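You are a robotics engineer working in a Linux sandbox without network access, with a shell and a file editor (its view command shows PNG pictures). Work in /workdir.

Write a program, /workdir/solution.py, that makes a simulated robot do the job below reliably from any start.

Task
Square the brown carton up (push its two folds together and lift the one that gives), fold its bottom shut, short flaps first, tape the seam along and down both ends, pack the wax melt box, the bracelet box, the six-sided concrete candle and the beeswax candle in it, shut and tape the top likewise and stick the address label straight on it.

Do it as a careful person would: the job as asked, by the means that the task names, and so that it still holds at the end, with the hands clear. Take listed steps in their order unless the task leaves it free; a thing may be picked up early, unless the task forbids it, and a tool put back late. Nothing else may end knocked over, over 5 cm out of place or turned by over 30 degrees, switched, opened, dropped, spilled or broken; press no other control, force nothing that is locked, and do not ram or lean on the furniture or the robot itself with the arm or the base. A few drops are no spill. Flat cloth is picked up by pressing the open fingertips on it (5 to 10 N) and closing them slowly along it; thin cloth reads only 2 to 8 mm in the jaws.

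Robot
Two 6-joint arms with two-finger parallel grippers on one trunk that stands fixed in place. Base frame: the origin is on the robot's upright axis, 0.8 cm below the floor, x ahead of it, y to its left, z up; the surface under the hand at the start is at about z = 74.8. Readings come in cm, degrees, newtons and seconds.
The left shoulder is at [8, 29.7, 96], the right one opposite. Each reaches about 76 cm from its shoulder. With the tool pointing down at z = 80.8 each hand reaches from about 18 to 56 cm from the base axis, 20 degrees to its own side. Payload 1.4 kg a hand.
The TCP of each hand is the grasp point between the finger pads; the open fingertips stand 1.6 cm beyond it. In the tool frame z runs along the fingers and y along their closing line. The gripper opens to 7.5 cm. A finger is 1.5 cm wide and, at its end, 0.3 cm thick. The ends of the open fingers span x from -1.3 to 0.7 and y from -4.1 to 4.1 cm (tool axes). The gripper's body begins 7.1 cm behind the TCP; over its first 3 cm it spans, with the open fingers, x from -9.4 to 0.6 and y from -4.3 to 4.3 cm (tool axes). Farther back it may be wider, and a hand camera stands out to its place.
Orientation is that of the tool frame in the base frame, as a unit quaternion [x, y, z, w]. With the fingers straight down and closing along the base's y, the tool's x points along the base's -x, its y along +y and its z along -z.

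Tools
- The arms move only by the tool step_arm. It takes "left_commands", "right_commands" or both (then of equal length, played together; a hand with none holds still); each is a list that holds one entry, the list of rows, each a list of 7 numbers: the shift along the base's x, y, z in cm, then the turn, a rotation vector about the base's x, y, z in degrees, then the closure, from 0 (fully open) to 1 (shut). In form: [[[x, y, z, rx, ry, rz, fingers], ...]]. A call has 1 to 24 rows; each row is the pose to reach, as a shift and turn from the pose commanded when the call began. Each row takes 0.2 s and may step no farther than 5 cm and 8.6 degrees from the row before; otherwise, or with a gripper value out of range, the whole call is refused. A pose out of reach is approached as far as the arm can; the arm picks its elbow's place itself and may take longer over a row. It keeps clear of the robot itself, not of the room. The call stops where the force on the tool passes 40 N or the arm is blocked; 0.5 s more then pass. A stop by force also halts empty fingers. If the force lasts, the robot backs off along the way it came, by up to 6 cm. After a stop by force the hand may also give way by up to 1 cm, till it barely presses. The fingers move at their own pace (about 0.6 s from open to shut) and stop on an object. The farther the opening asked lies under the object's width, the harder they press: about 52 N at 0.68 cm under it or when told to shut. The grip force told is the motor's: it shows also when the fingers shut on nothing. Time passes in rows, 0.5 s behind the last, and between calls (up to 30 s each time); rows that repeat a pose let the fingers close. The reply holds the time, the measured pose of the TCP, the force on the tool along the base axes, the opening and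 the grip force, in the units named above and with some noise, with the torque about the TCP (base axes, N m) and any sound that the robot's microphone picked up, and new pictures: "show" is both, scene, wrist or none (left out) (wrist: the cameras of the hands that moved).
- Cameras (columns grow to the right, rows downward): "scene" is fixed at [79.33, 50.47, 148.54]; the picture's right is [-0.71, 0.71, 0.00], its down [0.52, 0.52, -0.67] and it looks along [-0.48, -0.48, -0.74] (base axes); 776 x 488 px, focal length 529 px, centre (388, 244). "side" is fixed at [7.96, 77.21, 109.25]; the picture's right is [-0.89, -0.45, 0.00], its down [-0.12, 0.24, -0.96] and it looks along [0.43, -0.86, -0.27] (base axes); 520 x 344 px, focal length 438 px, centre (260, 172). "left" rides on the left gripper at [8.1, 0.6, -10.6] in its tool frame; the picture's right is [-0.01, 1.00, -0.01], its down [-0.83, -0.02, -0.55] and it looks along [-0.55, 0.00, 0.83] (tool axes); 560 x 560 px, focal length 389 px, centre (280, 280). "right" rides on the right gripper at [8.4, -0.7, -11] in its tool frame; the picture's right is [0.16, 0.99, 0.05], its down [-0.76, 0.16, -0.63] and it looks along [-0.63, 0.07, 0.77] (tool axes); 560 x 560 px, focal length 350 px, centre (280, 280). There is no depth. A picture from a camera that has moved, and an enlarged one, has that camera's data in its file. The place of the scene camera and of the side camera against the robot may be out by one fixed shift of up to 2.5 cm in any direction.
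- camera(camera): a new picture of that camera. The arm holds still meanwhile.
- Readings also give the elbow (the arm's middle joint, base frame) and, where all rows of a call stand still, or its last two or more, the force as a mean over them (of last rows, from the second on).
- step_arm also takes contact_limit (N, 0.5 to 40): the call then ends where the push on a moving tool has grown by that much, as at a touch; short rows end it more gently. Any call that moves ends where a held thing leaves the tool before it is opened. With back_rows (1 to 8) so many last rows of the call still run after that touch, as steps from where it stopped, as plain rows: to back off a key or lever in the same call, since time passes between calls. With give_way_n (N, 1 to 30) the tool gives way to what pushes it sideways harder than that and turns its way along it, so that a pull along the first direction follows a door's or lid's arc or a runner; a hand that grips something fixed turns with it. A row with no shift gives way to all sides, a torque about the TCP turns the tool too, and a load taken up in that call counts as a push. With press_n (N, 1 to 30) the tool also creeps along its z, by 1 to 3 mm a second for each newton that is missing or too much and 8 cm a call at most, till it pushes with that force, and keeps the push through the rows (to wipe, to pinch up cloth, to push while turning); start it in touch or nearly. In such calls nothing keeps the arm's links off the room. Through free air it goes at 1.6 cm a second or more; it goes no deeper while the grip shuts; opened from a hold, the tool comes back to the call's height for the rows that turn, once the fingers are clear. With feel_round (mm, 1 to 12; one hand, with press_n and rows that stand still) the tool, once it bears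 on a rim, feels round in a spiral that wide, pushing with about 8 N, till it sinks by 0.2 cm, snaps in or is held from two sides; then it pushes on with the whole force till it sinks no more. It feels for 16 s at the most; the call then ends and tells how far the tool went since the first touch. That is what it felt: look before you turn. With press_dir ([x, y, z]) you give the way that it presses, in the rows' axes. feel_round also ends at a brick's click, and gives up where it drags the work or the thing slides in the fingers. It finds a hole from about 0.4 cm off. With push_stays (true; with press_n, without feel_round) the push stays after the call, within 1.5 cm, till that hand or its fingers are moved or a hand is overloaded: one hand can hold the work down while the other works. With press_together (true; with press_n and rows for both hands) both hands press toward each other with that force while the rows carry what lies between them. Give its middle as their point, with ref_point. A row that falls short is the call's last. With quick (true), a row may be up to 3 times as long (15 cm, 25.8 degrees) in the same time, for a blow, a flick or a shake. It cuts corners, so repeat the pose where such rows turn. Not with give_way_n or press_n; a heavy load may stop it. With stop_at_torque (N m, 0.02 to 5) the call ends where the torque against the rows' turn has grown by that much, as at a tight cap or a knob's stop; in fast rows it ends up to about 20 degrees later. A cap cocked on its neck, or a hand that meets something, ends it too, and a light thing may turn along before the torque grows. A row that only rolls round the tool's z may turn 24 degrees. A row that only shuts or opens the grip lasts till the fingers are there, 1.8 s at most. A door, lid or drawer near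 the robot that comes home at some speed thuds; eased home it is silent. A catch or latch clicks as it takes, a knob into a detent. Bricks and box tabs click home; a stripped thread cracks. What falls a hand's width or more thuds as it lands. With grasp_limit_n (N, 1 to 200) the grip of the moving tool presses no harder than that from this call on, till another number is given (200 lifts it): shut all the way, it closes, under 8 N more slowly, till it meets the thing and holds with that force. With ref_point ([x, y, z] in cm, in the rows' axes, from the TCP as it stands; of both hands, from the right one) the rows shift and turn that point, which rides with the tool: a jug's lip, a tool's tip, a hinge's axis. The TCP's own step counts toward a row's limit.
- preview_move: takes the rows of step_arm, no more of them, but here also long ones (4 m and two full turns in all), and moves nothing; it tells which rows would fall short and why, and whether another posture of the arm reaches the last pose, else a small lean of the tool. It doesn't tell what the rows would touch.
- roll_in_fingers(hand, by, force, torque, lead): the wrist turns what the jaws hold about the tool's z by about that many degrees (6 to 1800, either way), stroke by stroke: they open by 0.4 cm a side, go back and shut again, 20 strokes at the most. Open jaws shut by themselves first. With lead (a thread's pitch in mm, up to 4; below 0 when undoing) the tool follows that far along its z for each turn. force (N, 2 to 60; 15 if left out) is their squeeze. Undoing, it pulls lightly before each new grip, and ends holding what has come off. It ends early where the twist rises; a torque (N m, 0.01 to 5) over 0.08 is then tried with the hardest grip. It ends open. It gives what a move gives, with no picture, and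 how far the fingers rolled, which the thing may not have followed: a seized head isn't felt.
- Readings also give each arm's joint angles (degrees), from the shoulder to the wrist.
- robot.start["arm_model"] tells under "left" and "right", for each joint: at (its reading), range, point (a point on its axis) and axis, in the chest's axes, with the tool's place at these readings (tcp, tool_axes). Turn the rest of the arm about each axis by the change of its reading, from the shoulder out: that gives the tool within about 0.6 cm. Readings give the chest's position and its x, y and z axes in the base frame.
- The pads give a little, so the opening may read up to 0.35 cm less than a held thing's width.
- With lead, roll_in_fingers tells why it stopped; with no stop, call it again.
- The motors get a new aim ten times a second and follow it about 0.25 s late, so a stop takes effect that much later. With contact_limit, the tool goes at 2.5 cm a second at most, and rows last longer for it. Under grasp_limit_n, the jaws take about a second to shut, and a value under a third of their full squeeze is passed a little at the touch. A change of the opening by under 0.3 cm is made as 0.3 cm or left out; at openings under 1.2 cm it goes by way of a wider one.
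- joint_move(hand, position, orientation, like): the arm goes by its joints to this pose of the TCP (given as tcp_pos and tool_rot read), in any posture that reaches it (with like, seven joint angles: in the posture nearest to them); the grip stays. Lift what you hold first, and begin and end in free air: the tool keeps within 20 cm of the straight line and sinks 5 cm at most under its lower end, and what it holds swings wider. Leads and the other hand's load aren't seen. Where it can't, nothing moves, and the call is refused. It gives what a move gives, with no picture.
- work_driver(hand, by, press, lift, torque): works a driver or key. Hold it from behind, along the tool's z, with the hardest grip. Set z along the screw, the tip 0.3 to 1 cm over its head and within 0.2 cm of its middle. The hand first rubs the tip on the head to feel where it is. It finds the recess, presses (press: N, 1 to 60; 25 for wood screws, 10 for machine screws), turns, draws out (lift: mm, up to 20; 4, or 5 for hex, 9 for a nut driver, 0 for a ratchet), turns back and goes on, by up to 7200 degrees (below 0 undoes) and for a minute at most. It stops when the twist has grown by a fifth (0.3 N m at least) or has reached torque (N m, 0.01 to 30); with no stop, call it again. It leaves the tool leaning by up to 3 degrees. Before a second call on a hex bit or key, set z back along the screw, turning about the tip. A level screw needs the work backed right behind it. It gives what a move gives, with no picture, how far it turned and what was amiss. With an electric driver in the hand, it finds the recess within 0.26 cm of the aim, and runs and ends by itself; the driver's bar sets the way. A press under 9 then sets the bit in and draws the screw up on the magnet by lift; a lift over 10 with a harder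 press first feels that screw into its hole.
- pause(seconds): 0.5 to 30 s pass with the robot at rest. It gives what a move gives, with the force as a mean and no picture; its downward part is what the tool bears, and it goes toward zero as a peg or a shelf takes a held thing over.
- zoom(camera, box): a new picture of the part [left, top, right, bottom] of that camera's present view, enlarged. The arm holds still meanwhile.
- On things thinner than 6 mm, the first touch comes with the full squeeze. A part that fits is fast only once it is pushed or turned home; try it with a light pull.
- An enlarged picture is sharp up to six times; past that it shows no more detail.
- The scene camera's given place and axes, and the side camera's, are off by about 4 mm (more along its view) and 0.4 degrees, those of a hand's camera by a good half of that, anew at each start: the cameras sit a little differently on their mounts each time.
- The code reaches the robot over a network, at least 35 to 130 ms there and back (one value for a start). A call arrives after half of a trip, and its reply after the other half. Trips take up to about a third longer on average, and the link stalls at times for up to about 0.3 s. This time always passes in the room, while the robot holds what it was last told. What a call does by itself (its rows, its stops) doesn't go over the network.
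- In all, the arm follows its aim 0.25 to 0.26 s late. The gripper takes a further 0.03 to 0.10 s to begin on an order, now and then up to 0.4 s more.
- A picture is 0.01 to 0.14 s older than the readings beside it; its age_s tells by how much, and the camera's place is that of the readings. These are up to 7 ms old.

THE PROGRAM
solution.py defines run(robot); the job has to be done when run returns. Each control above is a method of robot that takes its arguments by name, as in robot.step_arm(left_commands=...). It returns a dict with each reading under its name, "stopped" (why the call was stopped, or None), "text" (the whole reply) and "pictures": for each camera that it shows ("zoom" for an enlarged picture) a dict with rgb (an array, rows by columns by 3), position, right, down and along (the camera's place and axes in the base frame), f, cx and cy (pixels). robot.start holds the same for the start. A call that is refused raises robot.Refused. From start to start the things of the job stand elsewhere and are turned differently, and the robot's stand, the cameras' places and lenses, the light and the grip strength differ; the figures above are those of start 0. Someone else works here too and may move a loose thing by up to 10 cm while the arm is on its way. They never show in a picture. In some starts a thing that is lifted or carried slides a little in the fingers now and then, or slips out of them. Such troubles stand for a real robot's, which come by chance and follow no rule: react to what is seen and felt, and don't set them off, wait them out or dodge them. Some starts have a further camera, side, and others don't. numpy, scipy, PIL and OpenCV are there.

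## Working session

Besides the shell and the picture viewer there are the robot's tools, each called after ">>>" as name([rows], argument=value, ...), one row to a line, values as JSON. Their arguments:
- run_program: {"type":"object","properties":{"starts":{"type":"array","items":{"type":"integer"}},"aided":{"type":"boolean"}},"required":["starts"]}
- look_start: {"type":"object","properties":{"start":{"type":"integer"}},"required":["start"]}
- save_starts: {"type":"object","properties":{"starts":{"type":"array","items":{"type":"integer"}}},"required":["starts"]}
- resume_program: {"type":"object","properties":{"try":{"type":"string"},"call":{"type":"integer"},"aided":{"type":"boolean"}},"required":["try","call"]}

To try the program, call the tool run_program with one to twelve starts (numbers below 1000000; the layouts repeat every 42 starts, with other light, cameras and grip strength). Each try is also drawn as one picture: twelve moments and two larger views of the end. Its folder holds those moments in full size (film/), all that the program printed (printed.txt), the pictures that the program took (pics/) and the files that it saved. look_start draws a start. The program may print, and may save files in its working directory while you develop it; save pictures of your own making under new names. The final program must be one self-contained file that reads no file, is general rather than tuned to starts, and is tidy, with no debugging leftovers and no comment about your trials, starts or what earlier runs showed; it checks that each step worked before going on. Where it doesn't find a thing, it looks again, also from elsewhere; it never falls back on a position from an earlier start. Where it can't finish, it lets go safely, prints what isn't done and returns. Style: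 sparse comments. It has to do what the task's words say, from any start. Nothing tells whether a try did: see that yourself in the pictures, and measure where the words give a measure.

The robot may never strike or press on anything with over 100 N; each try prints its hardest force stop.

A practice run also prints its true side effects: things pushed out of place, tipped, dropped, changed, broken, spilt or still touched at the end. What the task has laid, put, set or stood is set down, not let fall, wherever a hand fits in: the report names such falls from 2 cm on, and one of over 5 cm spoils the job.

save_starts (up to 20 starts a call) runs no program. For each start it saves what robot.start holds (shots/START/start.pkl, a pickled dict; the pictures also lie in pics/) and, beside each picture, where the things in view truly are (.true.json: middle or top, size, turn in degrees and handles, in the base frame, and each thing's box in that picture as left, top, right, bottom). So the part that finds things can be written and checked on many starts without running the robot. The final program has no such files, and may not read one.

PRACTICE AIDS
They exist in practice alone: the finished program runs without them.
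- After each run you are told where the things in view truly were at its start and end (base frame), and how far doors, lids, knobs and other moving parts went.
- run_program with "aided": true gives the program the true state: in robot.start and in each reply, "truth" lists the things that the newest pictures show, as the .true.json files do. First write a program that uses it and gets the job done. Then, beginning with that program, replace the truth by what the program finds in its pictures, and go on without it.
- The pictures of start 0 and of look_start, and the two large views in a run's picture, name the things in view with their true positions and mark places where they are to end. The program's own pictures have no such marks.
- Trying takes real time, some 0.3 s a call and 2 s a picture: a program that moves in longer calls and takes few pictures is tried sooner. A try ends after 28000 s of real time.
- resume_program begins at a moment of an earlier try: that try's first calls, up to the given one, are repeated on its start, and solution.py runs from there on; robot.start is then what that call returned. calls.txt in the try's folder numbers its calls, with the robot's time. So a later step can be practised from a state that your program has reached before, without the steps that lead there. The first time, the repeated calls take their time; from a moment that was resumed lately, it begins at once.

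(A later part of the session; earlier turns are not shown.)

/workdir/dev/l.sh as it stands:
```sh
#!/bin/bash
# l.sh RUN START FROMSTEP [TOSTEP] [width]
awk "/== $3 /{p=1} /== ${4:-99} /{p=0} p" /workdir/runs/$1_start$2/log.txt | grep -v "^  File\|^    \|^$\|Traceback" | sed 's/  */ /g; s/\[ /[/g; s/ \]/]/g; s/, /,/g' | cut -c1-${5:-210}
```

```bash
cd /workdir; for n in 2 51; do dev/l.sh 075 $n 7 8 170 | grep -v "look:\|tube" | head -32; echo; done; for n in 45 46 48 49 55 56; do dev/l.sh 075 $n 7 8 140 | grep -v "look:\|tube" | sed -n '2,3p;6,8p'; echo; done
```

```text
243 486s == 7 turn_over
243 486s side 0.005270778931457638 -8.0 20.0 228.0 [0.34 0.12 -0.93] [12. 16. 19. 19. 19. 19. 16. 21. 16. 21. 16. 21. 16. 21. 19. 20. 19. 18. 17. 17. 17. 16.]
243 486s side 0.0 -32.0 20.0 264.0 [-0.34 0.5 0.8] [15. 15. 15. 15. 17. 24. 17. 31. 17. 31. 17. 31. 17. 31. 24. 15. 22. 31. 34. 34. 34. 30.]
244 491s swing_over:1847 L[40.7 4.6 83.2] F[0 0 3] w0.00 m12 C[46.0,3.1,87.0] y-147 t90 w87/- B90,94,90,90 T1,0,0,- 
246 497s swing_over:1847 R[53.4 -15. 83.4] F[-9 3 1] w0.00 m15 C[46.0,3.1,87.0] y-147 t90 w-/93 B90,94,90,90 T-,0,0,6 
247 501s swing_over:1849 L[42.9 1.5 82.5] F[-8 7 1] w0.00 m16 R[51.2 -11.8 81.9] F[2 -5 -2] w0.00 m13 C[46.1,3.1,87.0] y-148 t90 w-/93 B90,94,90,90 T-,0,0,6 
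248 504s swing_over:1849 L[42.5 7.3 82.3] F[-6 6 2] w0.00 m17 R[44.2 -8.4 82.2] F[4 -8 -4] w0.00 m17 C[52.4,7.6,87.0] y-177 t90 w-/93 B90,94,90,90 T-,0,0,5 
250 514s swing_over:1849 L[42.2 6.9 94.3] F[-8 -1 -1] w0.00 m15 R[43.8 -7.7 94.] F[6 1 -1] w0.00 m17 C[52.3,8.1,87.0] y-174 t90 w-/93 B90,94,90,90 T-,0,1,5 
251 519s swing_over:1849 L[46.6 7.4 89.4] F[-4 -1 1] w0.00 m16 R[47.8 -6.5 89.2] F[-6 -1 1] w0.00 m15 C[55.4,8.6,87.0] y-163 t90 w-/93 B90,94,90,90 T-,0,1,5 
252 522s swing_over:1849 L[48.7 7.8 83.7] F[-6 0 3] w0.00 m16 R[50.1 -5.9 83.6] F[-6 -2 3] w0.00 m31 C[57.2,9.6,87.0] y-161 t90 w-/93 B90,94,90,90 T-,0,1,5 
253 525s swing_over:1849 L[48.3 12. 83.5] F[2 -1 -2] w0.00 m16 R[52.3 -10.7 83.6] F[2 2 -4] w0.00 m30 C[57.5,9.4,87.0] y-158 t90 w-/93 B90,94,90,90 T-,0,1,5 
258 531s !!TROUBLE the carton does not swing over
263 537s side 0.02124621925557105 8.0 14.0 144.0 [-0.25 0.11 -0.96] [12. 11. 9. 9. 18. 18. 14. 17. 14. 17. 14. 17. 14. 17. 18. 9. 18. 20. 21. 21. 21. 18.]
263 537s side 0.0 -24.0 14.0 240.0 [-0.39 0.24 0.89] [10. 11. 12. 12. 17. 21. 15. 23. 15. 23. 15. 23. 15. 23. 21. 12. 20. 23. 23. 23. 23. 19.]
264 549s swing_over:1847 L[52.5 11.8 83.3] F[2 0 2] w0.00 m12 C[57.5,9.4,87.0] y-158 t90 w87/- B90,94,90,90 T1,0,1,- 
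265 554s swing_over:1847 R[61.1 -9.4 83.7] F[4 -1 0] w0.00 m7 C[57.5,9.4,87.0] y-158 t90 w-/93 B90,94,90,90 T-,0,1,5 
266 557s swing_over:1849 L[53.7 8.3 82.5] F[-7 7 4] w0.00 m9 R[59.4 -6.2 82.] F[12 -6 -4] w0.00 m9 C[57.9,9.5,87.1] y-159 t91 w-/93 B90,94,90,90 T-,0,1,5 
268 563s swing_over:1849 L[42.2 7.3 82.4] F[2 6 -4] w0.00 m18 R[44.3 -8.4 82.1] F[5 -7 -6] w0.00 m17 C[46.7,7.6,87.0] y-173 t90 w-/93 B90,94,90,90 T-,0,1,5 
270 573s swing_over:1849 L[42. 7.2 93.8] F[0 4 -3] w0.00 m13 R[44.6 -8.5 93.4] F[5 -4 0] w0.00 m15 C[42.0,7.2,88.5] y6 t94 w-/93 B90,92,90,90 T-,0,1,5 
271 578s swing_over:1849 L[46.8 8.1 89.7] F[-4 9 6] w0.00 m9 R[49.4 -7.5 89.7] F[-3 -7 5] w0.00 m12 C[44.8,7.7,84.9] y9 t93 w-/93 B90,92,90,90 T-,0,1,5 
272 581s swing_over:1849 L[48.8 8.4 83.1] F[-5 8 5] w0.00 m21 R[51.5 -7.2 83.2] F[-6 -8 4] w0.00 m20 C[43.8,7.3,80.2] y11 t92 w-/93 B90,92,90,90 T-,0,1,5 
273 584s swing_over:1849 L[48.4 11.8 83.6] F[4 -2 -6] w0.00 m18 R[52.4 -10.7 83.6] F[0 2 -4] w0.00 m19 C[44.1,7.2,79.6] y10 t90 w-/93 B90,92,90,90 T-,0,1,5 

273 532s == 7 turn_over
273 532s side 0.0007058566077750473 -8.0 20.0 228.0 [0.34 0.12 -0.93] [10. 13. 16. 16. 16. 16. 13. 19. 13. 19. 13. 19. 13. 19. 16. 17. 16. 15. 15. 15. 15. 13.]
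273 532s side 0.0 -32.0 20.0 336.0 [0.37 0.48 0.8] [15. 15. 15. 15. 14. 20. 14. 26. 14. 26. 14. 26. 14. 26. 20. 11. 18. 27. 30. 31. 31. 27.]
274 536s swing_over:1847 L[39.7 6.2 83.9] F[2 0 2] w0.00 m10 C[45.3,4.5,87.6] y-146 t90 w88/- B92,94,90,90 T1,-0,0,- 
275 540s swing_over:1847 R[52.8 -13. 84.1] F[-12 3 1] w0.00 m15 C[45.3,4.5,87.6] y-146 t90 w-/92 B-,94,90,90 T-,-0,0,1 
276 543s swing_over:1849 L[41.9 3.1 83.5] F[-7 6 2] w0.00 m13 R[50.6 -10. 82.9] F[-4 -3 1] w0.00 m13 C[46.3,4.7,88.1] y-149 t92 w-/92 B92,94,90,90 T-,-0,0,1 
277 547s swing_over:1849 L[38.7 7.3 83.3] F[-6 5 2] w0.00 m15 R[40.3 -8.5 83.3] F[4 -8 -4] w0.00 m14 C[49.1,6.9,87.6] y-180 t90 w-/92 B91,94,90,90 T-,-0,0,1 
279 557s swing_over:1849 L[38.3 6.9 95.1] F[4 0 1] w0.00 m12 R[40.2 -8. 95.] F[6 -1 0] w0.00 m14 C[48.6,7.3,87.6] y-178 t90 w-/92 B91,94,90,90 T-,-0,0,1 
280 563s swing_over:1849 L[40.7 6.9 92.3] F[-14 1 8] w0.00 m13 R[44.7 -6.7 92.9] F[-2 -7 16] w0.00 m11 C[51.9,7.9,87.6] y176 t90 w-/92 B91,94,90,90 T-,-0,2,-7 
281 565s swing_over:1849 !!STOP stopped in row 10 (right hand): the force on the tool passed its limit at 42 N (the readings are from after the stop); the commanded pose 
281 565s !!TROUBLE stopped in row 10 (right hand): the force on the tool passed its limit at 42 N (the readings are from after the stop); the commanded pose is now the me
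282 568s withdraw:2122 R[47.3 -9. 100.8] F[1 1 -4] w0.00 m18 C[52.2,8.3,87.6] y176 t90 w88/92 B91,94,90,90 T-,-0,3,- 
282 568s !!TROUBLE it found no way there; nothing moved
282 568s !!TROUBLE it found no way there; nothing moved
282 568s !!TROUBLE it found no way there; nothing moved
282 568s !!TROUBLE it found no way there; nothing moved
282 568s !!TROUBLE it found no way there; nothing moved
Refused: it found no way there; nothing moved
284 572s stand_by:774 R[27.9 -42.4 101.] F[2 0 -1] w0.00 m22 C[52.2,8.3,87.6] y176 t90 w-/92 B91,94,90,90 T-,-0,3,-1 

324 614s side 0.07971868181405321 -16.0 14.0 216.0 [0.36 0.03 -0.93] [10. 14. 17. 17. 11. 11. 8. 14. 8. 14. 8. 14. 8. 14. 11. 11. 11. 11. 11
324 614s side 0.0 -32.0 14.0 24.0 [0.57 -0.03 0.82] [11. 11. 11. 11. 23. 22. 19. 25. 19. 25. 19. 25. 19. 25. 22. 13. 22. 24. 24. 24. 24. 25.
327 625s swing_over:1849 L[40.5 2.4 83.6] F[-7 10 3] w0.00 m14 R[49.1 -11. 83.1] F[7 -7 -2] w0.00 m10 C[44.4,4.4,87.9] y-147 t90 w-/91 B95,9
328 628s swing_over:1849 L[41.3 7.3 83.5] F[-7 4 2] w0.00 m9 R[43. -8.4 83.2] F[4 -6 -6] w0.00 m23 C[45.8,7.8,87.9] y-174 t89 w-/91 B95,93,9
330 638s swing_over:1849 L[41.1 7.3 94.7] F[-8 1 -1] w0.00 m7 R[43.4 -8.4 94.9] F[0 -6 2] w0.00 m19 C[43.0,7.5,89.6] y-1 t93 w-/91 B94,92,90

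299 596s side 0.010426490248859154 -8.0 14.0 216.0 [0.25 0.11 -0.96] [10. 14. 16. 16. 14. 14. 12. 16. 12. 16. 12. 16. 12. 16. 14. 15. 14. 13
299 596s side 1.0160920015756885 -32.0 20.0 264.0 [-0.34 0.5 0.8] [12. 15. 15. 15. 6. 13. 7. 20. 7. 20. 7. 20. 7. 20. 13. 5. 11. 19. 22. 24.
304 613s swing_over:1849 L[42.6 1.9 82.2] F[-7 8 5] w0.00 m14 R[51.5 -11. 81.8] F[5 -4 0] w0.00 m12 C[46.0,4.0,86.2] y-146 t90 w-/93 B93,94,
305 618s swing_over:1849 L[38.8 7.2 82.2] F[0 4 -2] w0.00 m14 R[40.6 -8.4 81.9] F[4 -8 -2] w0.00 m6 C[42.7,7.5,86.2] y-175 t90 w-/93 B93,94,
307 628s swing_over:1849 L[38.6 7.3 93.3] F[-6 4 -1] w0.00 m11 R[40.3 -8.3 93.1] F[6 -4 -2] w0.00 m7 C[39.9,8.2,88.2] y-4 t97 w-/93 B91,91,9

270 617s side 3.553239029804151e-05 -8.0 20.0 240.0 [0.36 0.05 -0.93] [10. 14. 17. 17. 17. 17. 14. 20. 14. 20. 14. 20. 14. 20. 17. 18. 17. 1
270 617s side 0.04921580017008932 -32.0 14.0 324.0 [0.31 0.48 0.82] [9. 9. 9. 9. 15. 19. 14. 25. 14. 25. 14. 25. 14. 25. 19. 10. 18. 27. 28.
273 629s swing_over:1849 L[41.6 1.4 83.4] F[-5 6 -3] w0.00 m14 R[50.4 -11.6 83.] F[-6 0 2] w0.00 m7 C[46.3,3.8,87.9] y-149 t90 w-/93 B93,90,
274 633s swing_over:1849 L[40.4 7.4 83.2] F[-6 5 2] w0.00 m15 R[42. -8.3 82.9] F[4 -7 -6] w0.00 m15 C[45.8,7.5,87.7] y-178 t90 w-/93 B93,90,
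276 643s swing_over:1849 L[40.3 7.3 94.6] F[-4 3 0] w0.00 m13 R[42.4 -8.4 94.4] F[4 -5 -1] w0.00 m14 C[41.9,6.7,86.1] y7 t86 w-/92 B90,90,90

303 590s side 0.07095713817869659 -8.0 20.0 264.0 [0.35 -0.1 -0.93] [8. 12. 16. 16. 18. 19. 16. 22. 16. 22. 16. 22. 16. 22. 19. 17. 18. 17. 
303 590s side 0.019610319259262564 -32.0 14.0 324.0 [0.31 0.48 0.82] [10. 12. 12. 12. 15. 18. 13. 23. 13. 23. 13. 23. 13. 23. 18. 9. 17. 27.
306 602s swing_over:1849 L[42.3 0.1 82.1] F[-9 9 1] w0.00 m12 R[50. -13.6 81.4] F[9 -10 -2] w0.00 m10 C[45.7,1.1,86.7] y-153 t91 w-/90 B95,9
307 606s swing_over:1849 L[38.8 7.4 81.8] F[-2 5 -5] w0.00 m17 R[40.4 -8.4 81.6] F[3 -8 -5] w0.00 m15 C[42.9,6.8,86.5] y-177 t90 w-/90 B95,9
309 617s swing_over:1849 L[38.6 7.3 93.4] F[-7 4 -1] w0.00 m14 R[40.8 -8.5 92.9] F[6 -6 -1] w0.00 m13 C[39.0,6.3,85.5] y6 t88 w-/90 B94,94,9

255 486s side 0.0178898663322917 -8.0 20.0 228.0 [0.34 0.12 -0.93] [9. 13. 16. 16. 20. 20. 17. 22. 17. 22. 17. 22. 17. 22. 20. 21. 19. 18. 1
255 486s side 0.04570247375421076 -32.0 14.0 324.0 [0.31 0.48 0.82] [9. 9. 9. 9. 15. 18. 14. 24. 14. 24. 14. 24. 14. 24. 18. 10. 18. 27. 28.
258 497s swing_over:1849 L[42. 2.3 82.6] F[-7 9 2] w0.00 m13 R[50.5 -11. 82.2] F[11 -8 -1] w0.00 m7 C[47.2,4.6,87.2] y-152 t91 w-/92 B92,92,
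259 501s swing_over:1849 L[39.7 7.4 82.6] F[-6 4 3] w0.00 m18 R[40.8 -8.3 82.4] F[3 -6 0] w0.00 m15 C[45.7,7.3,87.2] y179 t90 w-/92 B92,92,9
261 512s swing_over:1849 L[39.3 7.3 93.9] F[-6 4 0] w0.00 m16 R[41.2 -8.4 93.7] F[4 -5 -2] w0.00 m14 C[40.4,7.3,86.5] y5 t90 w-/92 B90,90,90

257 506s side 0.0837668574620252 -16.0 14.0 240.0 [0.34 -0.12 -0.93] [9. 13. 16. 16. 11. 11. 8. 14. 8. 14. 8. 14. 8. 14. 11. 12. 11. 11. 11.
257 506s side 0.0 -32.0 20.0 0.0 [0.53 0.29 0.8] [14. 16. 16. 16. 15. 19. 14. 24. 14. 24. 14. 24. 14. 24. 19. 10. 18. 27. 30. 32. 32. 28.]
260 517s swing_over:1849 L[40.8 2.4 83.1] F[-8 9 0] w0.00 m13 R[49.9 -10.7 82.9] F[-4 -3 3] w0.00 m15 C[43.0,4.0,87.6] y-148 t90 w-/91 B93,9
261 521s swing_over:1849 L[38.8 7.4 83.] F[-5 5 2] w0.00 m10 R[40.4 -8.6 83.] F[4 -8 -4] w0.00 m15 C[41.6,7.2,87.5] y-178 t90 w-/91 B92,92,9
263 531s swing_over:1849 L[38.5 7.4 94.2] F[-7 2 0] w0.00 m7 R[40.8 -8.6 94.] F[3 -4 -4] w0.00 m14 C[38.7,7.8,89.9] y-6 t97 w-/91 B91,91,90,
```

```bash
cd /workdir; cat src/c_models.py src/y_run.py; grep -n "TIP\b.*=\|^JOINT_\|def hand_balls" -A0 src/a_geo.py
```

```text
# ---------------------------------------------------------------- the things

LONG, SHORT, TALL, FLAP, BOARD = 21., 15., 10.6, 7.5, .35
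FLAT = 2.1
TABLE_DEPTH, TABLE_WIDTH = 69.5, 119.5
ROLLER, ROLLER_RADIUS = vec(14.15, -5.05, 0), 1.2


def carton_panels(corner, upper, lower):
    """The carton about its middle; flap angles go round from the +y wall, counter-clockwise."""
    skew = toward(corner) * SHORT / 2
    ring = vec(LONG / 2 * X + skew, -LONG / 2 * X + skew, -LONG / 2 * X - skew, LONG / 2 * X - skew)
    shape = []
    for k in range(4):
        start, run = ring[k], ring[(k + 1) % 4] - ring[k]
        along = unit(run)
        inward = np.cross(Z, along)
        rim = TALL / 2 - BOARD * (k % 2)
        shape.append(block(start - rim * Z, run, 2 * rim * Z, -BOARD * inward))
        for up, angle in ((Z, upper[k]), (-Z, lower[k])):
            out, normal = up * cos(angle) + inward * sin(angle), up * sin(angle) - inward * cos(angle)
            shape.append(block(start + rim * up + .25 * along, run - .5 * along, FLAP * out, BOARD * normal))
    return shape


def upright(shape, x):
    """Every model starts with the parameters x, y, z and yaw."""
    return placed(shape, x[:3], spin(x[3]))


def attitude(x):
    return Rotation.from_euler('ZYX', x[3:6], degrees=True).as_matrix()


def rigid(parts, x):
    """Goes on with pitch, roll and scale."""
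    return placed(parts, x[:3], attitude(x) * x[6])


def lying_carton(x):
    """By the wall that it lies on, heading from the left fold to the right one, and its corner angle."""
    middle = BOARD * Z + SHORT / 2 * vec(cos(x[4]), 0, sin(x[4]))
    return upright(placed(carton_panels(x[4], [0] * 4, [0] * 4), middle, turn(90 * X)), x)


def rim_height(x):
    return TALL + FLAP * cos(x[9]) + BOARD * sin(x[9])


def standing_carton(x):
    """Goes on with the corner angle, the four upper flaps and the lower ones."""
    return upright(carton_panels(x[4], x[5:9], [x[9]] * 4), x[:4] + vec(0, 0, rim_height(x) - TALL / 2, 0))


def tumbled(points, pitch):
    """Points about the middle of the walls, when the carton has rolled by the pitch from standing bottom up."""
    return points @ turn(-pitch * Y) + np.interp(abs(pitch), (0, 90, 180), (TALL / 2 + FLAP, LONG / 2 + BOARD, TALL / 2 + BOARD)) * Z


def tumbling_carton(x):
    return upright([tumbled(solid, x[4]) for solid in carton_panels(90, [90] * 4, [0] * 4)], x)


def label_shape(x):
    return upright([cuboid(-5.7, 5.7, -3.8, 3.8, -.03, 0), cuboid(4.25, 5.7, -3.8, 3.8, 0, .01)], x)


def feeder_shape(x):
    return upright([cuboid(-2.4, 8.3, -5.87, 5.87, -7.4, -.25)], x) + label_shape(x)


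def table_shape(x):
    return upright([cuboid(0, TABLE_DEPTH, -TABLE_WIDTH / 2, TABLE_WIDTH / 2, -.05, 0)], x)


def furniture_shape(x):
    """The table, and the room that the instruction card at its back may take."""
    return upright([cuboid(0, TABLE_DEPTH, -TABLE_WIDTH / 2, TABLE_WIDTH / 2, -20, 0),
                    prism(vec([45, -40, 0], [68, -40, 0], [68, -40, 29], [58, -40, 29]), 80 * Y)], x)


def box_parts(length, width, height):
    a, b = length / 2, width / 2
    return [cuboid(-a, a, -b, b, 0, height), cuboid(-.88 * a, .88 * a, -.82 * b, .82 * b, height, height + .01)]


def hex_parts(length, width, height):
    return [column(0, 0, length / 2, 0, height, 6), column(0, 0, .415 * width, height, height + .01, 6)]


def pillar_parts(_, width, height):
    return [column(0, 0, width / 2, 0, height, 16)]


GUN_PARTS = [column(3.7, .87, 5.36, -2.45, 2.35, 24), column(3.7, .87, 3.68, 2.4, 2.45, 20),
             column(3.7, .87, 1.5, 2.7, 2.75, 10), column(*ROLLER[:2], ROLLER_RADIUS, -2.4, 2.5, 10),
             cuboid(-15.1, -2.3, -2.9, -.92, -1.58, 1.25)]


# ---------------------------------------------------------------- the job

ATTEMPTS = 6


class Job(Packer):
    STEPS = (('survey', 'finding the things'),
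             ('make_room', 'making room for the carton'),
             ('square', 'squaring the carton'),
             ('stand', 'standing it bottom up'),
             ('fold_short_flaps', 'folding the short bottom flaps'),
             ('fold_long_flaps', 'folding the long bottom flaps'),
             ('tape', 'taping the bottom'),
             ('turn_over', 'turning the carton over'),
             ('open_top', 'opening its top'),
             ('pack', 'packing the goods'),
             ('fold_top_short_flaps', 'folding the short top flaps'),
             ('fold_long_flaps', 'folding the long top flaps'),
             ('tape', 'taping the top'),
             ('label', 'sticking the label on'),
             ('smooth_label', 'smoothing the label down'),
             ('put_gun_back', 'putting the tape gun back'))

    def withdraw(self, arm):
        p, R = arm.pose()
        back, up, ahead, aside = grid((0, 3, 6), (3, 6, 9, 12), (-3, 0, 3), (-3, 0, 3, 6))
        shifts = np.c_[ahead, aside * arm.side, up] - np.outer(back, R[:, 2])
        q = arm.joints(p + shifts[:, None] * vec(.5, 1)[:, None], R, ZERO)
        best, _ = self.rig.choose({arm: q}, norm(shifts - 7 * Z + 3 * R[:, 2], axis=1) / 5)
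        self.rig.move({arm: [arm.to(p + fraction * shifts[best], R, by=ZERO) for fraction in (0, .5, 1)]}, 1.5)

    def back_off(self):
        """Frees both hands after a mishap."""
        rig = self.rig
        for thing in self.things:
            arm = thing.held
            if arm and (thing is self.carton or arm.width < thing.width - 1):
                carried = arm.point(arm.load.mean(0)) - corners(thing.shape).mean(0)
                self.release(thing, thing.x[:4] + np.r_[carried[:2], 0, 0], 4)
        for arm in sorted(rig.arms, key=lambda arm: -arm.point()[2]):
            if rig.gap(arm, arm.q) < 2.5:
                self.withdraw(arm)
        for thing in self.things:
            if thing.held:
                self.put(thing, thing.x, thing.grasp)

    def recover(self, step):
        self.back_off()
        if step in ('survey', 'make_room'):
            return
        if self.carton.model is lying_carton:
            return self.watch_tube()
        if self.carton.model is tumbling_carton:
            return self.watch_tumbling()
        self.taped &= step != 'tape'
        self.watch(*self.rig.arms)
        if step == 'tape':
            self.fold_long_flaps()

    def do(self, step):
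        for attempt in range(ATTEMPTS):
            self.rig.attempt = min(attempt, 3)
            try:
                if attempt:
                    self.recover(step)
                return getattr(self, step)()
            except self.rig.troubles as trouble:
                log('!!TROUBLE', trouble)
                if attempt == ATTEMPTS - 1:
                    raise

    def give_up(self):
        for action in (self.back_off, *(partial(self.rig.stand_by, arm) for arm in self.rig.arms)):
            try:
                action()
            except self.rig.troubles as trouble:
                print('The hands may not be clear:', trouble)


def run(robot):
    job = Job(robot)
    for done, (step, _) in enumerate(job.STEPS):
        try:
            job.do(step)
        except job.rig.troubles as trouble:
            job.give_up()
            print(f'Stopped because {trouble}. Not done:', ', '.join(words for _, words in job.STEPS[done:]))
            return
    print('The carton is packed, taped and labelled.')
86:TIP = 1.6 * Z
--
88:JOINT_LOW, JOINT_HIGH = vec(-110, -42, 28, -85, 5, -115), vec(100, 115, 152, 85, 175, 115)
89:JOINT_STIFFNESS = vec(280, 200, 200, 14, 14, 11) * np.radians(100)
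--
137:def hand_balls(opening):
```

```bash
cd /workdir; cat src/e_survey.py; grep -n "def frame" -A8 src/a_geo.py; grep -n "def leaning" -A8 src/a_geo.py
```

```text
# ---------------------------------------------------------------- finding things

TABLE_LEVEL = 74.5
SURE = .5
GOODS = (('wax melt box', box_parts, (8.62, 5.27, 2.64), 180),
         ('bracelet box', box_parts, (7.61, 5.58, 3.04), 180),
         ('concrete candle', hex_parts, (5.77, 5., 4.31), 60),
         ('beeswax candle', pillar_parts, (4.21, 4.21, 7.6), 15))


class Thing:
    """A model, its parameters as last seen, how far they may be off, and the turns to try in a search."""

    def __init__(self, name, model, x, spread, yaws):
        self.name, self.model, self.x, self.spread, self.yaws = name, model, vec(x), vec(spread), yaws
        self.held = self.grasp = None

    @property
    def shape(self):
        return self.model(self.x)

    @property
    def middle(self):
        points = corners(self.shape)
        return (points.min(0) + points.max(0)) / 2


class Good(Thing):
    """One of the things to pack. Like the gun, it is gripped across its y axis; discs cover it from above."""

    side, squeeze, weight, tilt, foot = 1, 14, 0., -5, 0.

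    def __init__(self, name, parts, size, period, place):
        super().__init__(name, partial(rigid, parts(*size)), (*place, 0, 0, 0, 1),
                         (1, 1, 0, 8 * (period > 15), 0, 0, .04), range(0, period, 15))
        self.nominal, self.period, self.packed, self.restaged = vec(size), period, None, False

    length = property(lambda self: self.nominal[0] * self.x[6])
    width = property(lambda self: self.nominal[1] * self.x[6])
    height = property(lambda self: self.nominal[2] * self.x[6])
    hold = property(lambda self: (.75 * self.height - .3) * Z)

    @property
    def discs(self):
        if self.period < 180:
            return vec([(0, 0, self.length / 2)])
        return vec([(end * self.length / 4, 0, .62 * self.width) for end in (-1, 1)])


class Gun(Thing):
    side, squeeze, weight, tilt, foot = -1, 200, 4., 43, 2.9
    period, width, height, hold = 360, 2., 5.7, vec(-5.1, -1.9, -1.2)
    discs = vec((-14, -1.9, 2), (-10, -1.9, 2.5), (-5, -1.9, 2.5), (3.7, .9, 5.4), (9, -3, 3), (13.5, -4, 2.5))

    def __init__(self, place):
        super().__init__('tape gun', partial(rigid, GUN_PARTS), (*place + self.foot * Z, 0, 0, 0, 1),
                         (1.5, 1.5, 0, 6, 0, 0, 0), range(-108, 109, 12))


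class Bench:
    """What stands where, as the cameras tell it."""

    def __init__(self, robot):
        self.rig = Rig(robot, self.obstacles)
        self.left, self.right = self.rig.arms
        self.level, self.things = TABLE_LEVEL, []
        self.fixed = [cuboid(14, 120, -90, 90, 60, TABLE_LEVEL + 11), cuboid(62, 120, -50, 50, 60, TABLE_LEVEL + 30)]

    def obstacles(self, *but):
        return self.fixed + self.screens(*but)

    def screens(self, *but):
        return [solid for thing in self.things if not thing.held and thing not in but for solid in thing.shape]

    def on_table(self, x, y):
        return vec(x, y, self.level)

    def survey(self):
        rig, views, overviews = self.rig, [], []
        for arm in rig.arms:
            rig.stand_by(rig.other(arm))
            postures = []
            for distance in (44, 38, 34, 32, 32, 32):
                views.append(rig.look(arm, self.on_table(45, 0), distance, 55, None, postures))
                postures.append(arm.q)
            for x, y in ((52, 24), (42, 48)):
                overviews.append(rig.look(arm, self.on_table(x, y * arm.side), 42, 65))
        rig.stand_by(self.right)
        views.append(rig.scene(self.on_table(47, 0), 26))
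        overviews += [rig.scene(self.on_table(47, y), radius) for y, radius in ((34, 28), (-36, 28), (0, 70))]
        self.find_carton(views)
        for view in overviews:
            view.put(view.locate())
        self.find_table([views[0], views[6], *overviews[1::2], overviews[-1]])
        self.gun = Gun(self.on_table(50, -35))
        self.feeder = Thing('label', feeder_shape, (50, -42, self.level + 7.5, 0), (1.5, 1.5, .2, 6), range(-96, 97, 12))
        self.goods = [Good(*good, self.on_table(48, 27)) for good in GOODS]
        self.find_all(self.right, [self.gun, self.feeder], (28, 28), [*overviews[2:4], overviews[5]], views)
        self.find_all(self.left, self.goods, (28, 35), [views[0], *overviews[:2], overviews[4]], views[1:])
        self.fixed, self.gun_home = furniture_shape(self.table), self.gun.x[:4].copy()

    def find_table(self, views):
        guesses = search(table_shape, (*self.on_table(26, 0), 0), vec(14, 28), range(-12, 13, 2), views, 2, 8)
        found = best_fit(table_shape, guesses, (3, 3, 0, 3), views, window=2)
        log('table', found.evidence, found.x)
        if found.evidence < .4:
            raise Failed('the table was not found')
        self.table = found.x

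    def inset(self, points):
        """How far the points lie inside the free part of the table."""
        local = (points - self.table[:3]) @ spin(self.table[3])
        return np.minimum(22.5 - abs(local[..., 0] - 22.5), TABLE_WIDTH / 2 - abs(local[..., 1]))

    def find_all(self, arm, things, reach, views, further=()):
        """Searches round the things' places, takes the surest first, and looks from elsewhere for the rest."""
        missing = list(things)
        for _ in range(4):
            found, screens = [], self.screens(*missing)
            for thing in missing:
                for x in search(thing.model, thing.x, vec(reach), thing.yaws, views, thing.spread[0], 7):
                    best = sorted([*views, *further], key=lambda view: -len(view.support(thing.model(x))))[:5]
                    found.append((fit(thing.model, x, thing.spread, best, thing.spread[0], screens), thing))
            for result, thing in sorted(found, key=lambda item: -item[0].evidence):
                if thing in missing and result.evidence > SURE and self.vacant(thing, result.x):
                    log(thing.name, round(result.evidence, 2), result.x, miss(thing, result.x))
                    thing.x = result.x
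                    missing.remove(thing)
                    self.things += [thing] * (thing not in self.things)
            if not missing:
                return
            spots = missing[0].x[:2] + vec(reach) * self.rig.random.uniform(-.6, .6, (4, 2))
            views, further = [self.rig.look(arm, self.on_table(*spot), 36) for spot in spots], views
        raise Failed(f'the {missing[0].name} was not found')

    def vacant(self, thing, x):
        return clearance(corners(thing.model(x)[:1]).mean(0)[None], 0, self.screens(thing, self.carton)) > .5

    def recognise(self, thing, views, reach=0):
        """Updates the thing's place if the views show it there or within reach."""
        guesses = [thing.x]
        if reach:
            guesses += search(thing.model, thing.x, reach, thing.yaws, views, thing.spread[0], 3)
        spread = thing.spread * (np.arange(len(thing.x)) < 5)
        found = best_fit(thing.model, guesses, spread, views, screens=self.screens(thing))
        log('see', thing.name, round(found.evidence, 2), found.x, miss(thing, found.x))
        if found.evidence < SURE - .05 or not self.vacant(thing, found.x):
            return False
        thing.x = found.x
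        return True

    def find(self, arm, thing, distance=28.):
        """Looks at the thing anew, since it may have been moved."""
        views = [self.rig.look(arm, thing.middle, distance), self.rig.scene(thing.middle, 24)]
        if not self.recognise(thing, views, 13):
            self.find_all(arm, [thing], (21, 21), views)
        return views[:1]

    def find_carton(self, views):
        """Finds the flat carton, which also serves as the pattern for calibrating arms and cameras."""
        def sight(view, guesses, window):
            return best_fit(lying_carton, guesses, (3, 3, 1, 5, 0), [view], window=window, slack=12)

        guess, best = vec(*self.on_table(45, 5), -90, FLAT), Fit(0, None, None)
        for view in views[::6] + views[1::3]:
            found = sight(view, search(lying_carton, guess, (21, 28), range(-88, 90, 8), [view], 2, 3), 2)
            best = max(best, found, key=lambda found: found.evidence)
            if best.evidence > .55:
                break
        x = best.x
        sightings = [sight(view, search(lying_carton, x, 7, (-6, 0, 6), [view], 1.5, 2), 1.5) for view in views]
        x = self.calibrate(x, views, sightings)
        reverse = x + vec(*SHORT * toward(x[3]), 180, 0)
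        if evidence(lying_carton(reverse), views) > evidence(lying_carton(x), views) + .02:
            x = reverse
        log('rev', evidence(lying_carton(reverse), views), evidence(lying_carton(x), views), vec([s.evidence for s in sightings]))
        x = self.calibrate(x, views, [sight(view, [x], .7) for view in views])
        self.level = x[2]
        self.carton = Thing('carton', lying_carton, x, (1.5, 1.5, 0, 5, 0), range(-30, 31, 6))
        self.things = [self.carton]

    def calibrate(self, guess, views, sightings):
        """Sets the errors of arms and cameras under which the sightings agree, and returns what they show."""
        rig = self.rig

        def marks(x, place):
            points = upright([vec([-10, -12, 0], [-10, 12, 0], [25, 12, 0], [25, -12, 0], [7, 0, 15])], x)[0]
            return (points - place[0]) @ place[1]

        def residuals(state):
            rig.left.error, rig.right.error = state[:36].reshape(2, -1) * ARM_ERROR
            rig.scene_error = state[36:42] * SCENE_ERROR
            x[:4] = guess[:4] + 10 * state[42:]
            misses = vec([(marks(x, view.locate()) - points).ravel() for view, points in seen]) / .35
            size = dot(misses, misses)[:, None] / 40 + 1e-9
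            return np.r_[state, (misses * np.sqrt(np.log1p(size) / size)).ravel()]

        seen = [(view, marks(found.x, found.places[0])) for view, found in zip(views, sightings) if found.evidence > .35]
        if len(seen) < 8:
            raise Failed('the carton was not found')
        x = guess.copy()
        r = residuals(least_squares(residuals, np.zeros(46), ftol=1e-3).x)
        log('calibrated', x, len(seen), norm(r[:42]), norm(r[46:].reshape(-1, 15), axis=1).round(1))
        if norm(r[:42]) > 8:
            raise Failed('the views of the carton do not agree')
        for view in views:
            view.put(view.locate())
        return x
69:def frame(z, y):
70-    z, y = np.broadcast_arrays(unit(z), y)
71-    y = unit(y - z * dot(y, z)[..., None])
72-    return np.stack([np.cross(y, z), y, z], -1)
73-
74-
75-def leaning(tilt, direction, roll):
76-    """Fingers down, then swung by tilt toward direction; the camera trails the roll heading."""
77-    return turn(vec(tilt)[..., None] * toward(direction - 90)) @ spin(roll) @ frame(-Z, Y)
75:def leaning(tilt, direction, roll):
76-    """Fingers down, then swung by tilt toward direction; the camera trails the roll heading."""
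77-    return turn(vec(tilt)[..., None] * toward(direction - 90)) @ spin(roll) @ frame(-Z, Y)
78-
79-
80-def grid(*axes):
81-    return [values.ravel() for values in np.meshgrid(*map(vec, axes))]
82-
83-
```

```bash
cd /workdir; dev/l.sh 075 45 1 2 200 | head -50; cat src/i_pack.py
```

```text
43 80s == 1 make_room
43 80s site [44. 8. 74.98 -90.] flaw 0.1 cost 0.9 [48. 39. 39. 34.] [45. 40. 8. 10. 18. 17.]
44 83s look:827 L[37.3 23.6 88.5] F[-4 1 -1] w7.50 m25 w2/178 B0,-,0,0 T0,-,0,- 
46 83s see concrete candle 0.72 [44.66 20.59 74.98 49.64 0. 0. 1.02] ERR[-0.6 -0.1 0.1] -0 k0.99
46 83s shift concrete candle [50. 40. 74.98 90.] flaw 0.0 price 0.1 [36. 26. 30. 20.] -5.0 0.0
47 86s pick:1126 L[44.6 20.4 83.] F[-9 1 0] w7.11 m27 C[47.7,-0.6,75.1] y-71 t0 w2/178 B0,-,0,0 T0,-0,0,0 
48 86s see concrete candle 0.69 [44.68 20.53 74.98 50.58 0. 0. 1.02] ERR[-0.6 -0.2 0.1] 1 k0.99
48 86s see concrete candle 0.74 [44.64 20.58 74.98 50.37 0. 0. 1.02] ERR[-0.7 -0.1 0.1] 0 k0.99
49 89s pick:1130 L[44.4 20.4 77.6] F[-1 0 3] w7.11 m30 C[47.7,-0.6,75.1] y-71 t0 w2/178 B0,-,0,0 T0,-,0,0 
50 91s take:1099 L[44.4 20.4 77.5] F[0 -1 2] w5.15 m37 C[47.7,-0.6,75.1] y-71 t0 w2/178 B0,-,0,0 T0,-,0,0 
51 93s pick:1133 L[44.5 20.4 83.] F[0 -1 -6] w5.15 m26 C[47.7,-0.6,75.1] y-71 t0 w2/178 B0,-,0,0 T0,-,0,0 
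52 95s put:1162 !!STOP stopped in row 7 (left hand): the held thing left the tool; the commanded pose is now the measured one L[49.8 36.2 82.7] F[-1 0 0] w3.30 m21 C[47.7,-0.6,75.1] y-71 t0 w2/- B0,-,
52 95s !!TROUBLE stopped in row 7 (left hand): the held thing left the tool; the commanded pose is now the measured one
53 96s release:1110 L[49.7 36.1 82.7] F[-3 0 0] w4.00 m22 C[47.7,-0.6,75.1] y-71 t0 w2/- B0,-,0,- T0,-,0,- 
53 96s site [44. 8. 74.98 -90.] flaw 0.1 cost 0.9 [48. 39. 39. 34.] [45. 40. 8. 10. 18. 17.]
55 98s look:827 L[47.3 33.2 89.] F[3 0 -1] w4.00 m14 C[47.7,-0.6,75.1] y-71 t0 w2/- B0,-,0,- T0,-,0,- 
57 98s see concrete candle 0.43 [40.72 46.56 74.98 81.67 0. 0. 1.02] ERR[-3.3 15.8 -0.3] -6 k0.99
58 101s look:827 L[36.3 26.3 92.] F[7 -1 1] w4.00 m16 w2/- B0,-,0,- T0,-,0,- 
60 102s look:827 L[47.2 36. 93.8] F[-7 -1 -3] w4.00 m22 C[47.7,-0.6,75.1] y-71 t0 w2/- B0,-,-,- T0,-,0,- 
62 104s look:827 L[39. 34.8 95.] F[6 2 2] w4.00 m16 w2/- B0,-,0,- T0,-,0,- 
64 106s look:827 L[35.4 32.5 94.4] F[6 1 2] w4.00 m18 w2/- B0,-,0,- T0,-,0,- 
66 108s look:827 L[35.8 34.9 91.] F[5 1 1] w4.00 m24 C[47.7,-0.6,75.1] y-71 t0 w2/- B0,-,0,- T0,-,0,- 
68 109s look:827 L[36.4 38.2 94.1] F[-3 -1 -3] w4.00 m30 C[47.7,-0.6,75.1] y-71 t0 w2/- B0,-,-,- T0,-,-,- 
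70 111s look:827 L[33.5 37.9 93.1] F[-4 -1 -1] w4.00 m24 w2/- B0,-,-,- T0,-,-,- 
72 113s look:827 L[30.4 35.2 92.9] F[5 2 0] w4.00 m18 w2/- B0,-,0,- T0,-,-,- 
74 115s look:827 L[29.6 34.7 94.8] F[4 1 2] w4.00 m20 C[47.7,-0.6,75.1] y-71 t0 w2/- B0,-,0,- T0,-,-,- 
76 117s look:827 L[41.1 31.4 90.5] F[-6 1 -1] w4.00 m30 C[47.7,-0.6,75.1] y-71 t0 w2/- B0,-,0,- T0,-,0,- 
78 118s look:827 L[46.8 32.9 92.7] F[-2 1 0] w4.00 m41 C[47.7,-0.6,75.1] y-71 t0 w2/- B0,-,0,- T0,-,0,- 
80 120s look:827 L[36.8 29.7 91.4] F[4 -3 -1] w4.00 m31 C[47.7,-0.6,75.1] y-71 t0 w2/- B0,-,0,- T0,-,0,- 
82 122s look:827 L[44.6 26.9 91.1] F[-5 4 -1] w4.00 m38 C[47.7,-0.6,75.1] y-71 t0 w2/178 B0,-,0,- T0,-,0,0 
84 124s look:827 L[44.3 32.2 92.4] F[-6 3 0] w4.00 m35 C[47.7,-0.6,75.1] y-71 t0 w2/- B0,-,0,- T0,-,0,- 
86 125s look:827 L[45.2 36. 91.9] F[-8 3 0] w4.00 m16 C[47.7,-0.6,75.1] y-71 t0 w2/- B0,-,0,- T0,-,0,- 
88 127s look:827 L[40.3 35.3 93.2] F[6 -2 0] w4.00 m13 w2/- B0,-,0,- T0,-,0,- 
89 127s !!TROUBLE the concrete candle was not found
89 127s site [44. 6. 74.98 -90.] flaw 0.5 cost 0.9 [50. 39. 39. 38.] [43. 39. 18. 6. 14. 13.]
90 129s look:827 L[50.6 21.3 87.2] F[-6 6 0] w4.00 m17 C[47.7,-0.6,75.1] y-71 t0 w2/178 B0,-,0,- T0,-0,0,0 
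92 129s see bracelet box 0.73 [56.63 24.78 74.98 103.34 0. 0. 0.92] ERR[-0.6 -0.1 0.1] 0 k1.00
92 129s shift bracelet box [58. 42. 74.98 120.] flaw 0.0 price 0.5 [9. 9. 12. 12.] -10.0 0.0
94 136s pick:1126 L[56.6 24.5 81.9] F[-10 -1 1] w7.11 m9 C[47.7,-0.6,75.1] y-71 t0 w2/178 B0,-,0,- T0,-0,0,0 
95 136s see bracelet box 0.71 [56.88 24.83 74.98 103.48 0. 0. 0.92] ERR[-0.3 -0.1 0.1] 0 k1.00
95 136s see bracelet box 0.77 [56.78 24.83 74.98 103.44 0. 0. 0.92] ERR[-0.4 -0.1 0.1] 0 k1.00
96 139s pick:1130 L[56.9 24.6 76.5] F[-1 -1 4] w7.11 m9 w2/178 B0,-,0,- T0,-0,0,0 
97 141s take:1099 L[56.7 24.5 76.1] F[7 1 0] w5.10 m9 w2/178 B0,-,0,- T0,-0,0,0 
98 143s pick:1133 !!STOP stopped in row 5 (left hand): the held thing left the tool; the commanded pose is now the measured one L[56.6 24.5 81.1] F[7 0 0] w3.36 m9 w2/178 B0,-,0,- T0,-0,0,0 
98 143s !!TROUBLE stopped in row 5 (left hand): the held thing left the tool; the commanded pose is now the measured one
99 144s release:1110 L[56.9 24.5 81.2] F[6 1 0] w3.95 m10 w2/178 B0,-,0,- T0,-0,0,0 
99 144s site [48. 2. 74.98 -100.] flaw 0.0 cost 1.1 [28. 25. 20. 11.] [50. 45. 20. 11. 18. 17.]
101 146s look:827 L[53.6 20.2 88.1] F[0 0 -4] w3.95 m13 w2/178 B0,-,0,- T0,-0,0,0 
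103 146s see bracelet box 0.72 [56.89 24.75 74.98 102.95 0. 0. 0.92] ERR[-0.4 -0.2 0.1] -0 k1.00
103 146s shift bracelet box [42. 26. 74.98 60.] flaw 0.0 price 0.0 [10. 10. 41. 31.] -10.0 0.0


# ---------------------------------------------------------------- packing and labelling

FLOOR = 2 * BOARD
SPREAD_FLAP = ((12, 0, 5.5), (0, 0, 5.5), (-20, 2, 5.5), (-45, 4, 5.3), (-70, 5, 5), (-95, 6, 4.5), (-110, 7, 4.3))
LABEL_SPOT = vec(-1, -3.1, 0)


def canted(good, grasp, rotvec):
    """The grasp as it sets the good down on one edge, which keeps the wrist off the long flaps."""
    S = turn(rotvec)
    return grasp._replace(point=dot(S, grasp.point[..., None, :]) + good.width / 2 * sin(norm(rotvec, axis=-1))[..., None] * Z,
                          R=S @ grasp.R)


def pinch_label(azimuth, dip, flip):
    """Level jaws on the free end of the label, at the corner that they come from."""
    z = toward(azimuth) * cos(dip)[..., None] - np.multiply.outer(sin(dip), Z)
    point = -5.6 * X - np.multiply.outer(np.clip(azimuth / 13, -2.6, 2.6), Y)
    return Aim(point, frame(z, np.multiply.outer(flip, Z)), by=ZERO)


def lay_label(azimuth, flip, top, height):
    """The label's far end comes to the carton first, and both its sides are level."""
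    level = pinch_label(azimuth, 0 * azimuth, flip)
    return level._replace(point=level.point + LABEL_SPOT + np.multiply.outer(top + height, Z),
                          R=turn(np.multiply.outer(6.5 * height, Y)) @ level.R)


def press_label(top, R, x, z, down=0.):
    return Aim(LABEL_SPOT + vec(x, 0, top + z), R, 1, -down * Z)


class Packer(Taper):
    def packing_site(self):
        sites = self.sites(range(36, 52), range(-4, 13), range(40, 86, 5))
        aims = {arm: [push_short_flap(arm.side, TALL, *stage) for stage in ((-110, 0, 4.3, -1), (-85, 0, 9.5), (100, 0, 4.3))]
                for arm in self.rig.arms}
        aims[self.right] += [pinch_right_flap(TALL), above(pinch_right_flap(TALL), 5)]
        aims[self.left] += [Aim(vec(5 * end, 0, z), leaning(-12, 90 + 90 * end, 90 + 90 * end)) for end in (-1, 1) for z in (2, 19)]
        cost = norm((sites - vec(44, 2, self.level, 45)) / vec(10, 10, 1, 30), axis=1)
        return self.choose_site(sites, cost, FOOTPRINT, aims)

    def open_top(self):
        """Bends the short flaps outward, which leaves room for the hand."""
        carton, arms = self.carton, self.rig.arms
        self.watch(*arms)
        self.carry(self.packing_site())

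        def both(*stages):
            return {arm: [push_short_flap(arm.side, TALL, *stage, -1) for stage in stages] for arm in arms}

        for _ in range(3):
            for arm, (aim,) in both((9, 0, 10)).items():
                self.go(arm, carton.x, aim)
            self.play(carton.x, both(*SPREAD_FLAP), .7)
            self.rig.wait(6)
            self.play(carton.x, both((-80, 0, 4.5), (-40, 0, 6), (-20, 0, 10)), 1.5)
            carton.x[[NEAR_FLAP, FAR_FLAP]] = -60
            self.watch(*arms)
            if carton.x[[NEAR_FLAP, FAR_FLAP]].max() < -45:
                return
        raise Failed('the top flaps do not stay open')

    def slot(self, good):
        """The boxes go on each other at the far end, the concrete candle to the near end, the tall one between."""
        lower, upper, concrete, _ = self.goods
        furthest = LONG / 2 - .7 - good.length / 2
        if good is lower:
            return vec(furthest, 0, FLOOR)
        if good is upper:
            return vec(min(furthest, lower.packed[0] + .3), lower.packed[1], FLOOR + lower.height)
        if good is concrete:
            return vec(-furthest, -.5, FLOOR)
        spots = np.stack(grid(np.arange(-5, 1, .2), [1.4], [FLOOR]), -1)
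        gaps = [box.packed[0] - box.length / 2 - spots[:, 0] for box in (lower, upper)]
        return spots[np.min(gaps + [norm(spots - concrete.packed[:3], axis=1) - concrete.length / 2], 0).argmax()]

    def in_carton(self, slot):
        site = self.carton.x
        return np.concatenate([site[:3] + slot[..., :3] @ spin(site[3]).T, site[3] + slot[..., 3:]], -1)

    def plan_packing(self, good):
        """A grasp, the grasp once the good is lifted, the cant to set it down with, and its slot."""
        arm, box = self.left, good.period == 180
        tilts, alongs = grid(range(-25, 16, 5), np.linspace(0, .33, 4) * good.length if box else [0])
        rolls, cants = grid(range(0, 360, good.period), (0, -10, 10) if box else [0])
        up = grasp_on(good, *np.broadcast_arrays(tilts[:, None], rolls, cants, alongs[:, None]))
        q = postures(arm, good.x, [up, above(up, 6)])
        picks = lack(margin(q).min(-1), 10) + lack(self.rig.gap(arm, q, 7, self.screens(good)).min(-1), 1) + abs(cants) / 20
        g, way, x, y, lean = grid(range(len(tilts)), np.add.outer((0, 180), [0] if box else (0, -10, 10)), (0, -.3),
                                  (0, -.5, .5, -1, 1), (0, -6, 6, -11, 11) if good.height < good.length else [0])
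        g = g.astype(int)
        k, ideal = picks.argmin(1)[g], self.slot(good)
        slots = np.c_[ideal + np.c_[x * np.sign(ideal[0]), y, 0 * x], way - rolls[k]]
        leans = lean[:, None] * toward(rolls[k])
        down = canted(good, grasp_on(good, tilts[g], rolls[k], 0, alongs[g]), leans)
        q = postures(arm, self.in_carton(slots), [above(down, height) for height in (0, 4, 8, 12)])
        cost = picks.min(1)[g] + abs(x) + abs(y) / 4 + alongs[g] / 10 + abs(tilts[g]) / 100 + abs(lean) / 25
        best, flaw = self.rig.choose({arm: q}, cost, 1.3, opening=good.width + .6, shape=self.screens(good), alone=True)
        g, k = g[best], k[best]
        log('pack', good.name, slots[best], 'flaw %.1f pick %.1f' % (flaw, picks[g, k]), margin(q[best]).round(), self.rig.gap(arm, q[best], good.width + .6, self.screens(good), True), tilts[g], alongs[g], cants[k], lean[best])
        if picks[g, k] + flaw > 3 and not good.restaged:
            good.restaged = True
            return self.set_aside(good, np.vstack([self.work_zone(), dots(self.carton.shape) * (X + Y)]))
        return (*(grasp_on(good, tilts[g], rolls[k], cant, alongs[g]) for cant in (cants[k], 0)), leans[best], slots[best])

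    def follow_carton(self):
        for good in self.goods:
            if good.packed is not None:
                good.x[:4] = self.in_carton(good.packed)

    def pack_one(self, good):
        carton, arm = self.carton, self.left
        _, grasp, lean, slot = self.pick(good, lambda: self.plan_packing(good))
        for _ in range(3):
            before = carton.x
            self.go(arm, self.in_carton(slot), above(grasp, 12.5 - slot[2]), .7)
            self.watch()
            if norm((carton.x - before)[:2]) < 1:
                break
        grasp = canted(good, self.in_hand(good, grasp), lean)
        found = fit(standing_carton, carton.x, STANDING_SPREAD, [self.rig.view(arm)], .8, slack=.3)
        log('refine', found.evidence, found.x - carton.x, miss(carton, found.x))
        if found.evidence > .35:
            carton.x = found.x
        self.follow_carton()
        site, hover = self.in_carton(slot), above(grasp, 11.5 - slot[2])
        self.play(site, {arm: [hover]})
        track = self.settle(arm, site, hover)
        self.play(track, {arm: [above(grasp, .25)]}, contact_limit=22)
        self.release(good, site, good.width + 1)
        good.packed = slot
        self.play(track, {arm: [hover]}, 1.5)
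        if not self.recognise(good, [self.rig.view(arm), self.rig.look(arm, good.middle, 30, 75)], 3):
            raise Failed(f'the {good.name} is not where it was set down')
        good.packed = np.r_[(good.x[:3] - carton.x[:3]) @ spin(carton.x[3]), good.x[3] - carton.x[3]]
        log('packed', good.packed, slot)

    def pack(self):
        self.rig.stand_by(self.right)
        for good in self.goods:
            if good.packed is None:
                self.pack_one(good)
        self.things = [thing for thing in self.things if thing not in self.goods]

    def fold_top_short_flaps(self):
        self.watch(*self.rig.arms)
        self.clear_long_flaps()
        if not any(self.bend_short_flaps(angle, 8) > 48 for angle in (100, 106, 110)):
            raise Failed('the short flaps do not stay folded')

    def plan_label(self, top):
        """The grasp on the label, and the aim that lays it."""
        arm, carton = self.right, self.carton
        azimuth, dip, flip, height = grid(range(-50, 61, 5), (8, 12, 16, 22), (1, -1), (1.6, 2.2, 2.8, 3.4))
        grasp, lay = pinch_label(azimuth, dip, flip), lay_label(azimuth, flip, top, height)
        q = np.concatenate([postures(arm, self.feeder.x, [grasp, above(grasp, 0, 4), above(grasp, 8, 3)]),
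                            postures(arm, carton.x, [lay, above(lay, 0, 7), above(lay, 6)])], 1)
        gaps = self.rig.gap(arm, q, 1.2, carton.shape, True)
        cost = (abs(azimuth - 25) / 60 + abs(dip - 12) / 12 + abs(height - 2) / 2
                + lack(gaps[:, :3].min(1), 1.5) + lack(gaps[:, 3:].min(1), .7))
        best, flaw = self.rig.choose({arm: q}, cost, 1.5, opening=2, shape=self.obstacles(self.feeder, carton), alone=True)
        log('label', flaw, azimuth[best], dip[best], flip[best], height[best], margin(q[best]).round(), gaps[best])
        return [aim._replace(point=aim.point[best], R=aim.R[best]) for aim in (grasp, lay)]

    def plan_pressing(self, top):
        """How the left fingers get at the label while the right ones hold it."""
        tilt, azimuth, roll = grid(range(20, 66, 5), range(-140, -19, 10), range(-60, 61, 20))
        R = leaning(tilt, azimuth, azimuth + roll)
        q = postures(self.left, self.carton.x, [press_label(top, R, x, z) for x, z in ((3, 5), (0, 2), (0, 0))])
        best, flaw = self.rig.choose({self.left: q}, abs(tilt - 35) / 80 + abs(roll) / 120, 1.5, opening=0,
                                     shape=self.obstacles(self.carton))
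        log('press', flaw, tilt[best], azimuth[best], roll[best], margin(q[best]).round())
        return partial(press_label, top, R[best])

    def label(self):
        rig, feeder, left, right = self.rig, self.feeder, self.left, self.right
        self.find(right, feeder)
        top = rim_height(self.carton.x) + BOARD
        grasp, lay = self.plan_label(top)
        self.go(right, feeder.x, above(grasp, 0, 4)._replace(grip=closure(2)))
        track = self.settle(right, feeder.x, above(grasp, 0, 4))
        self.play(track, {right: [grasp]})
        rig.grip(right, 1, 20)
        self.play(track, {right: [above(grasp, 2, 1)]}, .5)
        self.play(track, {right: [above(grasp, 8, 3)]})
        right.carry(upright([cuboid(-4, 5.7, -3.8, 3.8, 4, 8)], feeder.x))
        self.watch(left)
        rig.stand_by(left)
        site = self.carton.x
        self.go(right, site, above(lay, 6), .6)
        track = self.settle(right, site, above(lay, 6))
        self.play(track, {right: [lay]}, .6)
        right.let_go()
        press = self.plan_pressing(top)
        self.go(left, site, press(3, 5))
        self.play(site, {left: [press(3, 0), press(3, 0, 8), press(3, 2), press(0, 2)]}, .7)
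        self.play(site, {left: [press(0, 0), press(0, 0, 12)], right: [lay._replace(grip=.85)] * 2}, .7)
        self.play(site, {right: [above(lay, -.6, 4), above(lay, 0, 7)]}, .6)
        self.play(site, {left: [press(0, 2), press(-4, 2), press(-4, 0), press(-4, 0, 10), press(-4, 5)]}, .7)
        rig.stand_by(right)
        self.find_label()

    def find_label(self):
        """Where the label lies on the carton."""
        views = self.watch(*self.rig.arms)
        spot = self.in_carton(np.r_[LABEL_SPOT + (rim_height(self.carton.x) + BOARD) * Z, 0])
        found = best_fit(label_shape, search(label_shape, spot, 5, range(-24, 25, 8), views), (1, 1, 0, 5), views)
        log('stuck', found.evidence, (found.x[:3] - self.carton.x[:3]) @ spin(spot[3]), found.x[3] - spot[3])
        if found.evidence < SURE:
            raise Failed('the label is not on the carton')
        return found.x

    def smooth_label(self):
        site, arm = self.find_label(), self.left
        self.rig.stand_by(self.right)
        R = self.plan_pressing(site[2] - self.level)(0, 0).R
        spots = [vec(x, y, 0) for y in (1.8, -1.8) for x in np.sign(y) * vec(4.3, 0, -4.3)]
        self.go(arm, site, Aim(spots[0] + 4 * Z, R, 1))
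        self.play(site, {arm: [Aim(spot + up * Z, R, 1, -down * Z) for spot in spots
                               for up, down in ((1.5, 0), (0, 0), (0, 10), (0, 10), (0, 10), (1.5, 0))]})
        self.rig.stand_by(arm)
        if abs(site[3] - self.carton.x[3]) > 6:
            print('The label is not quite straight.')
```

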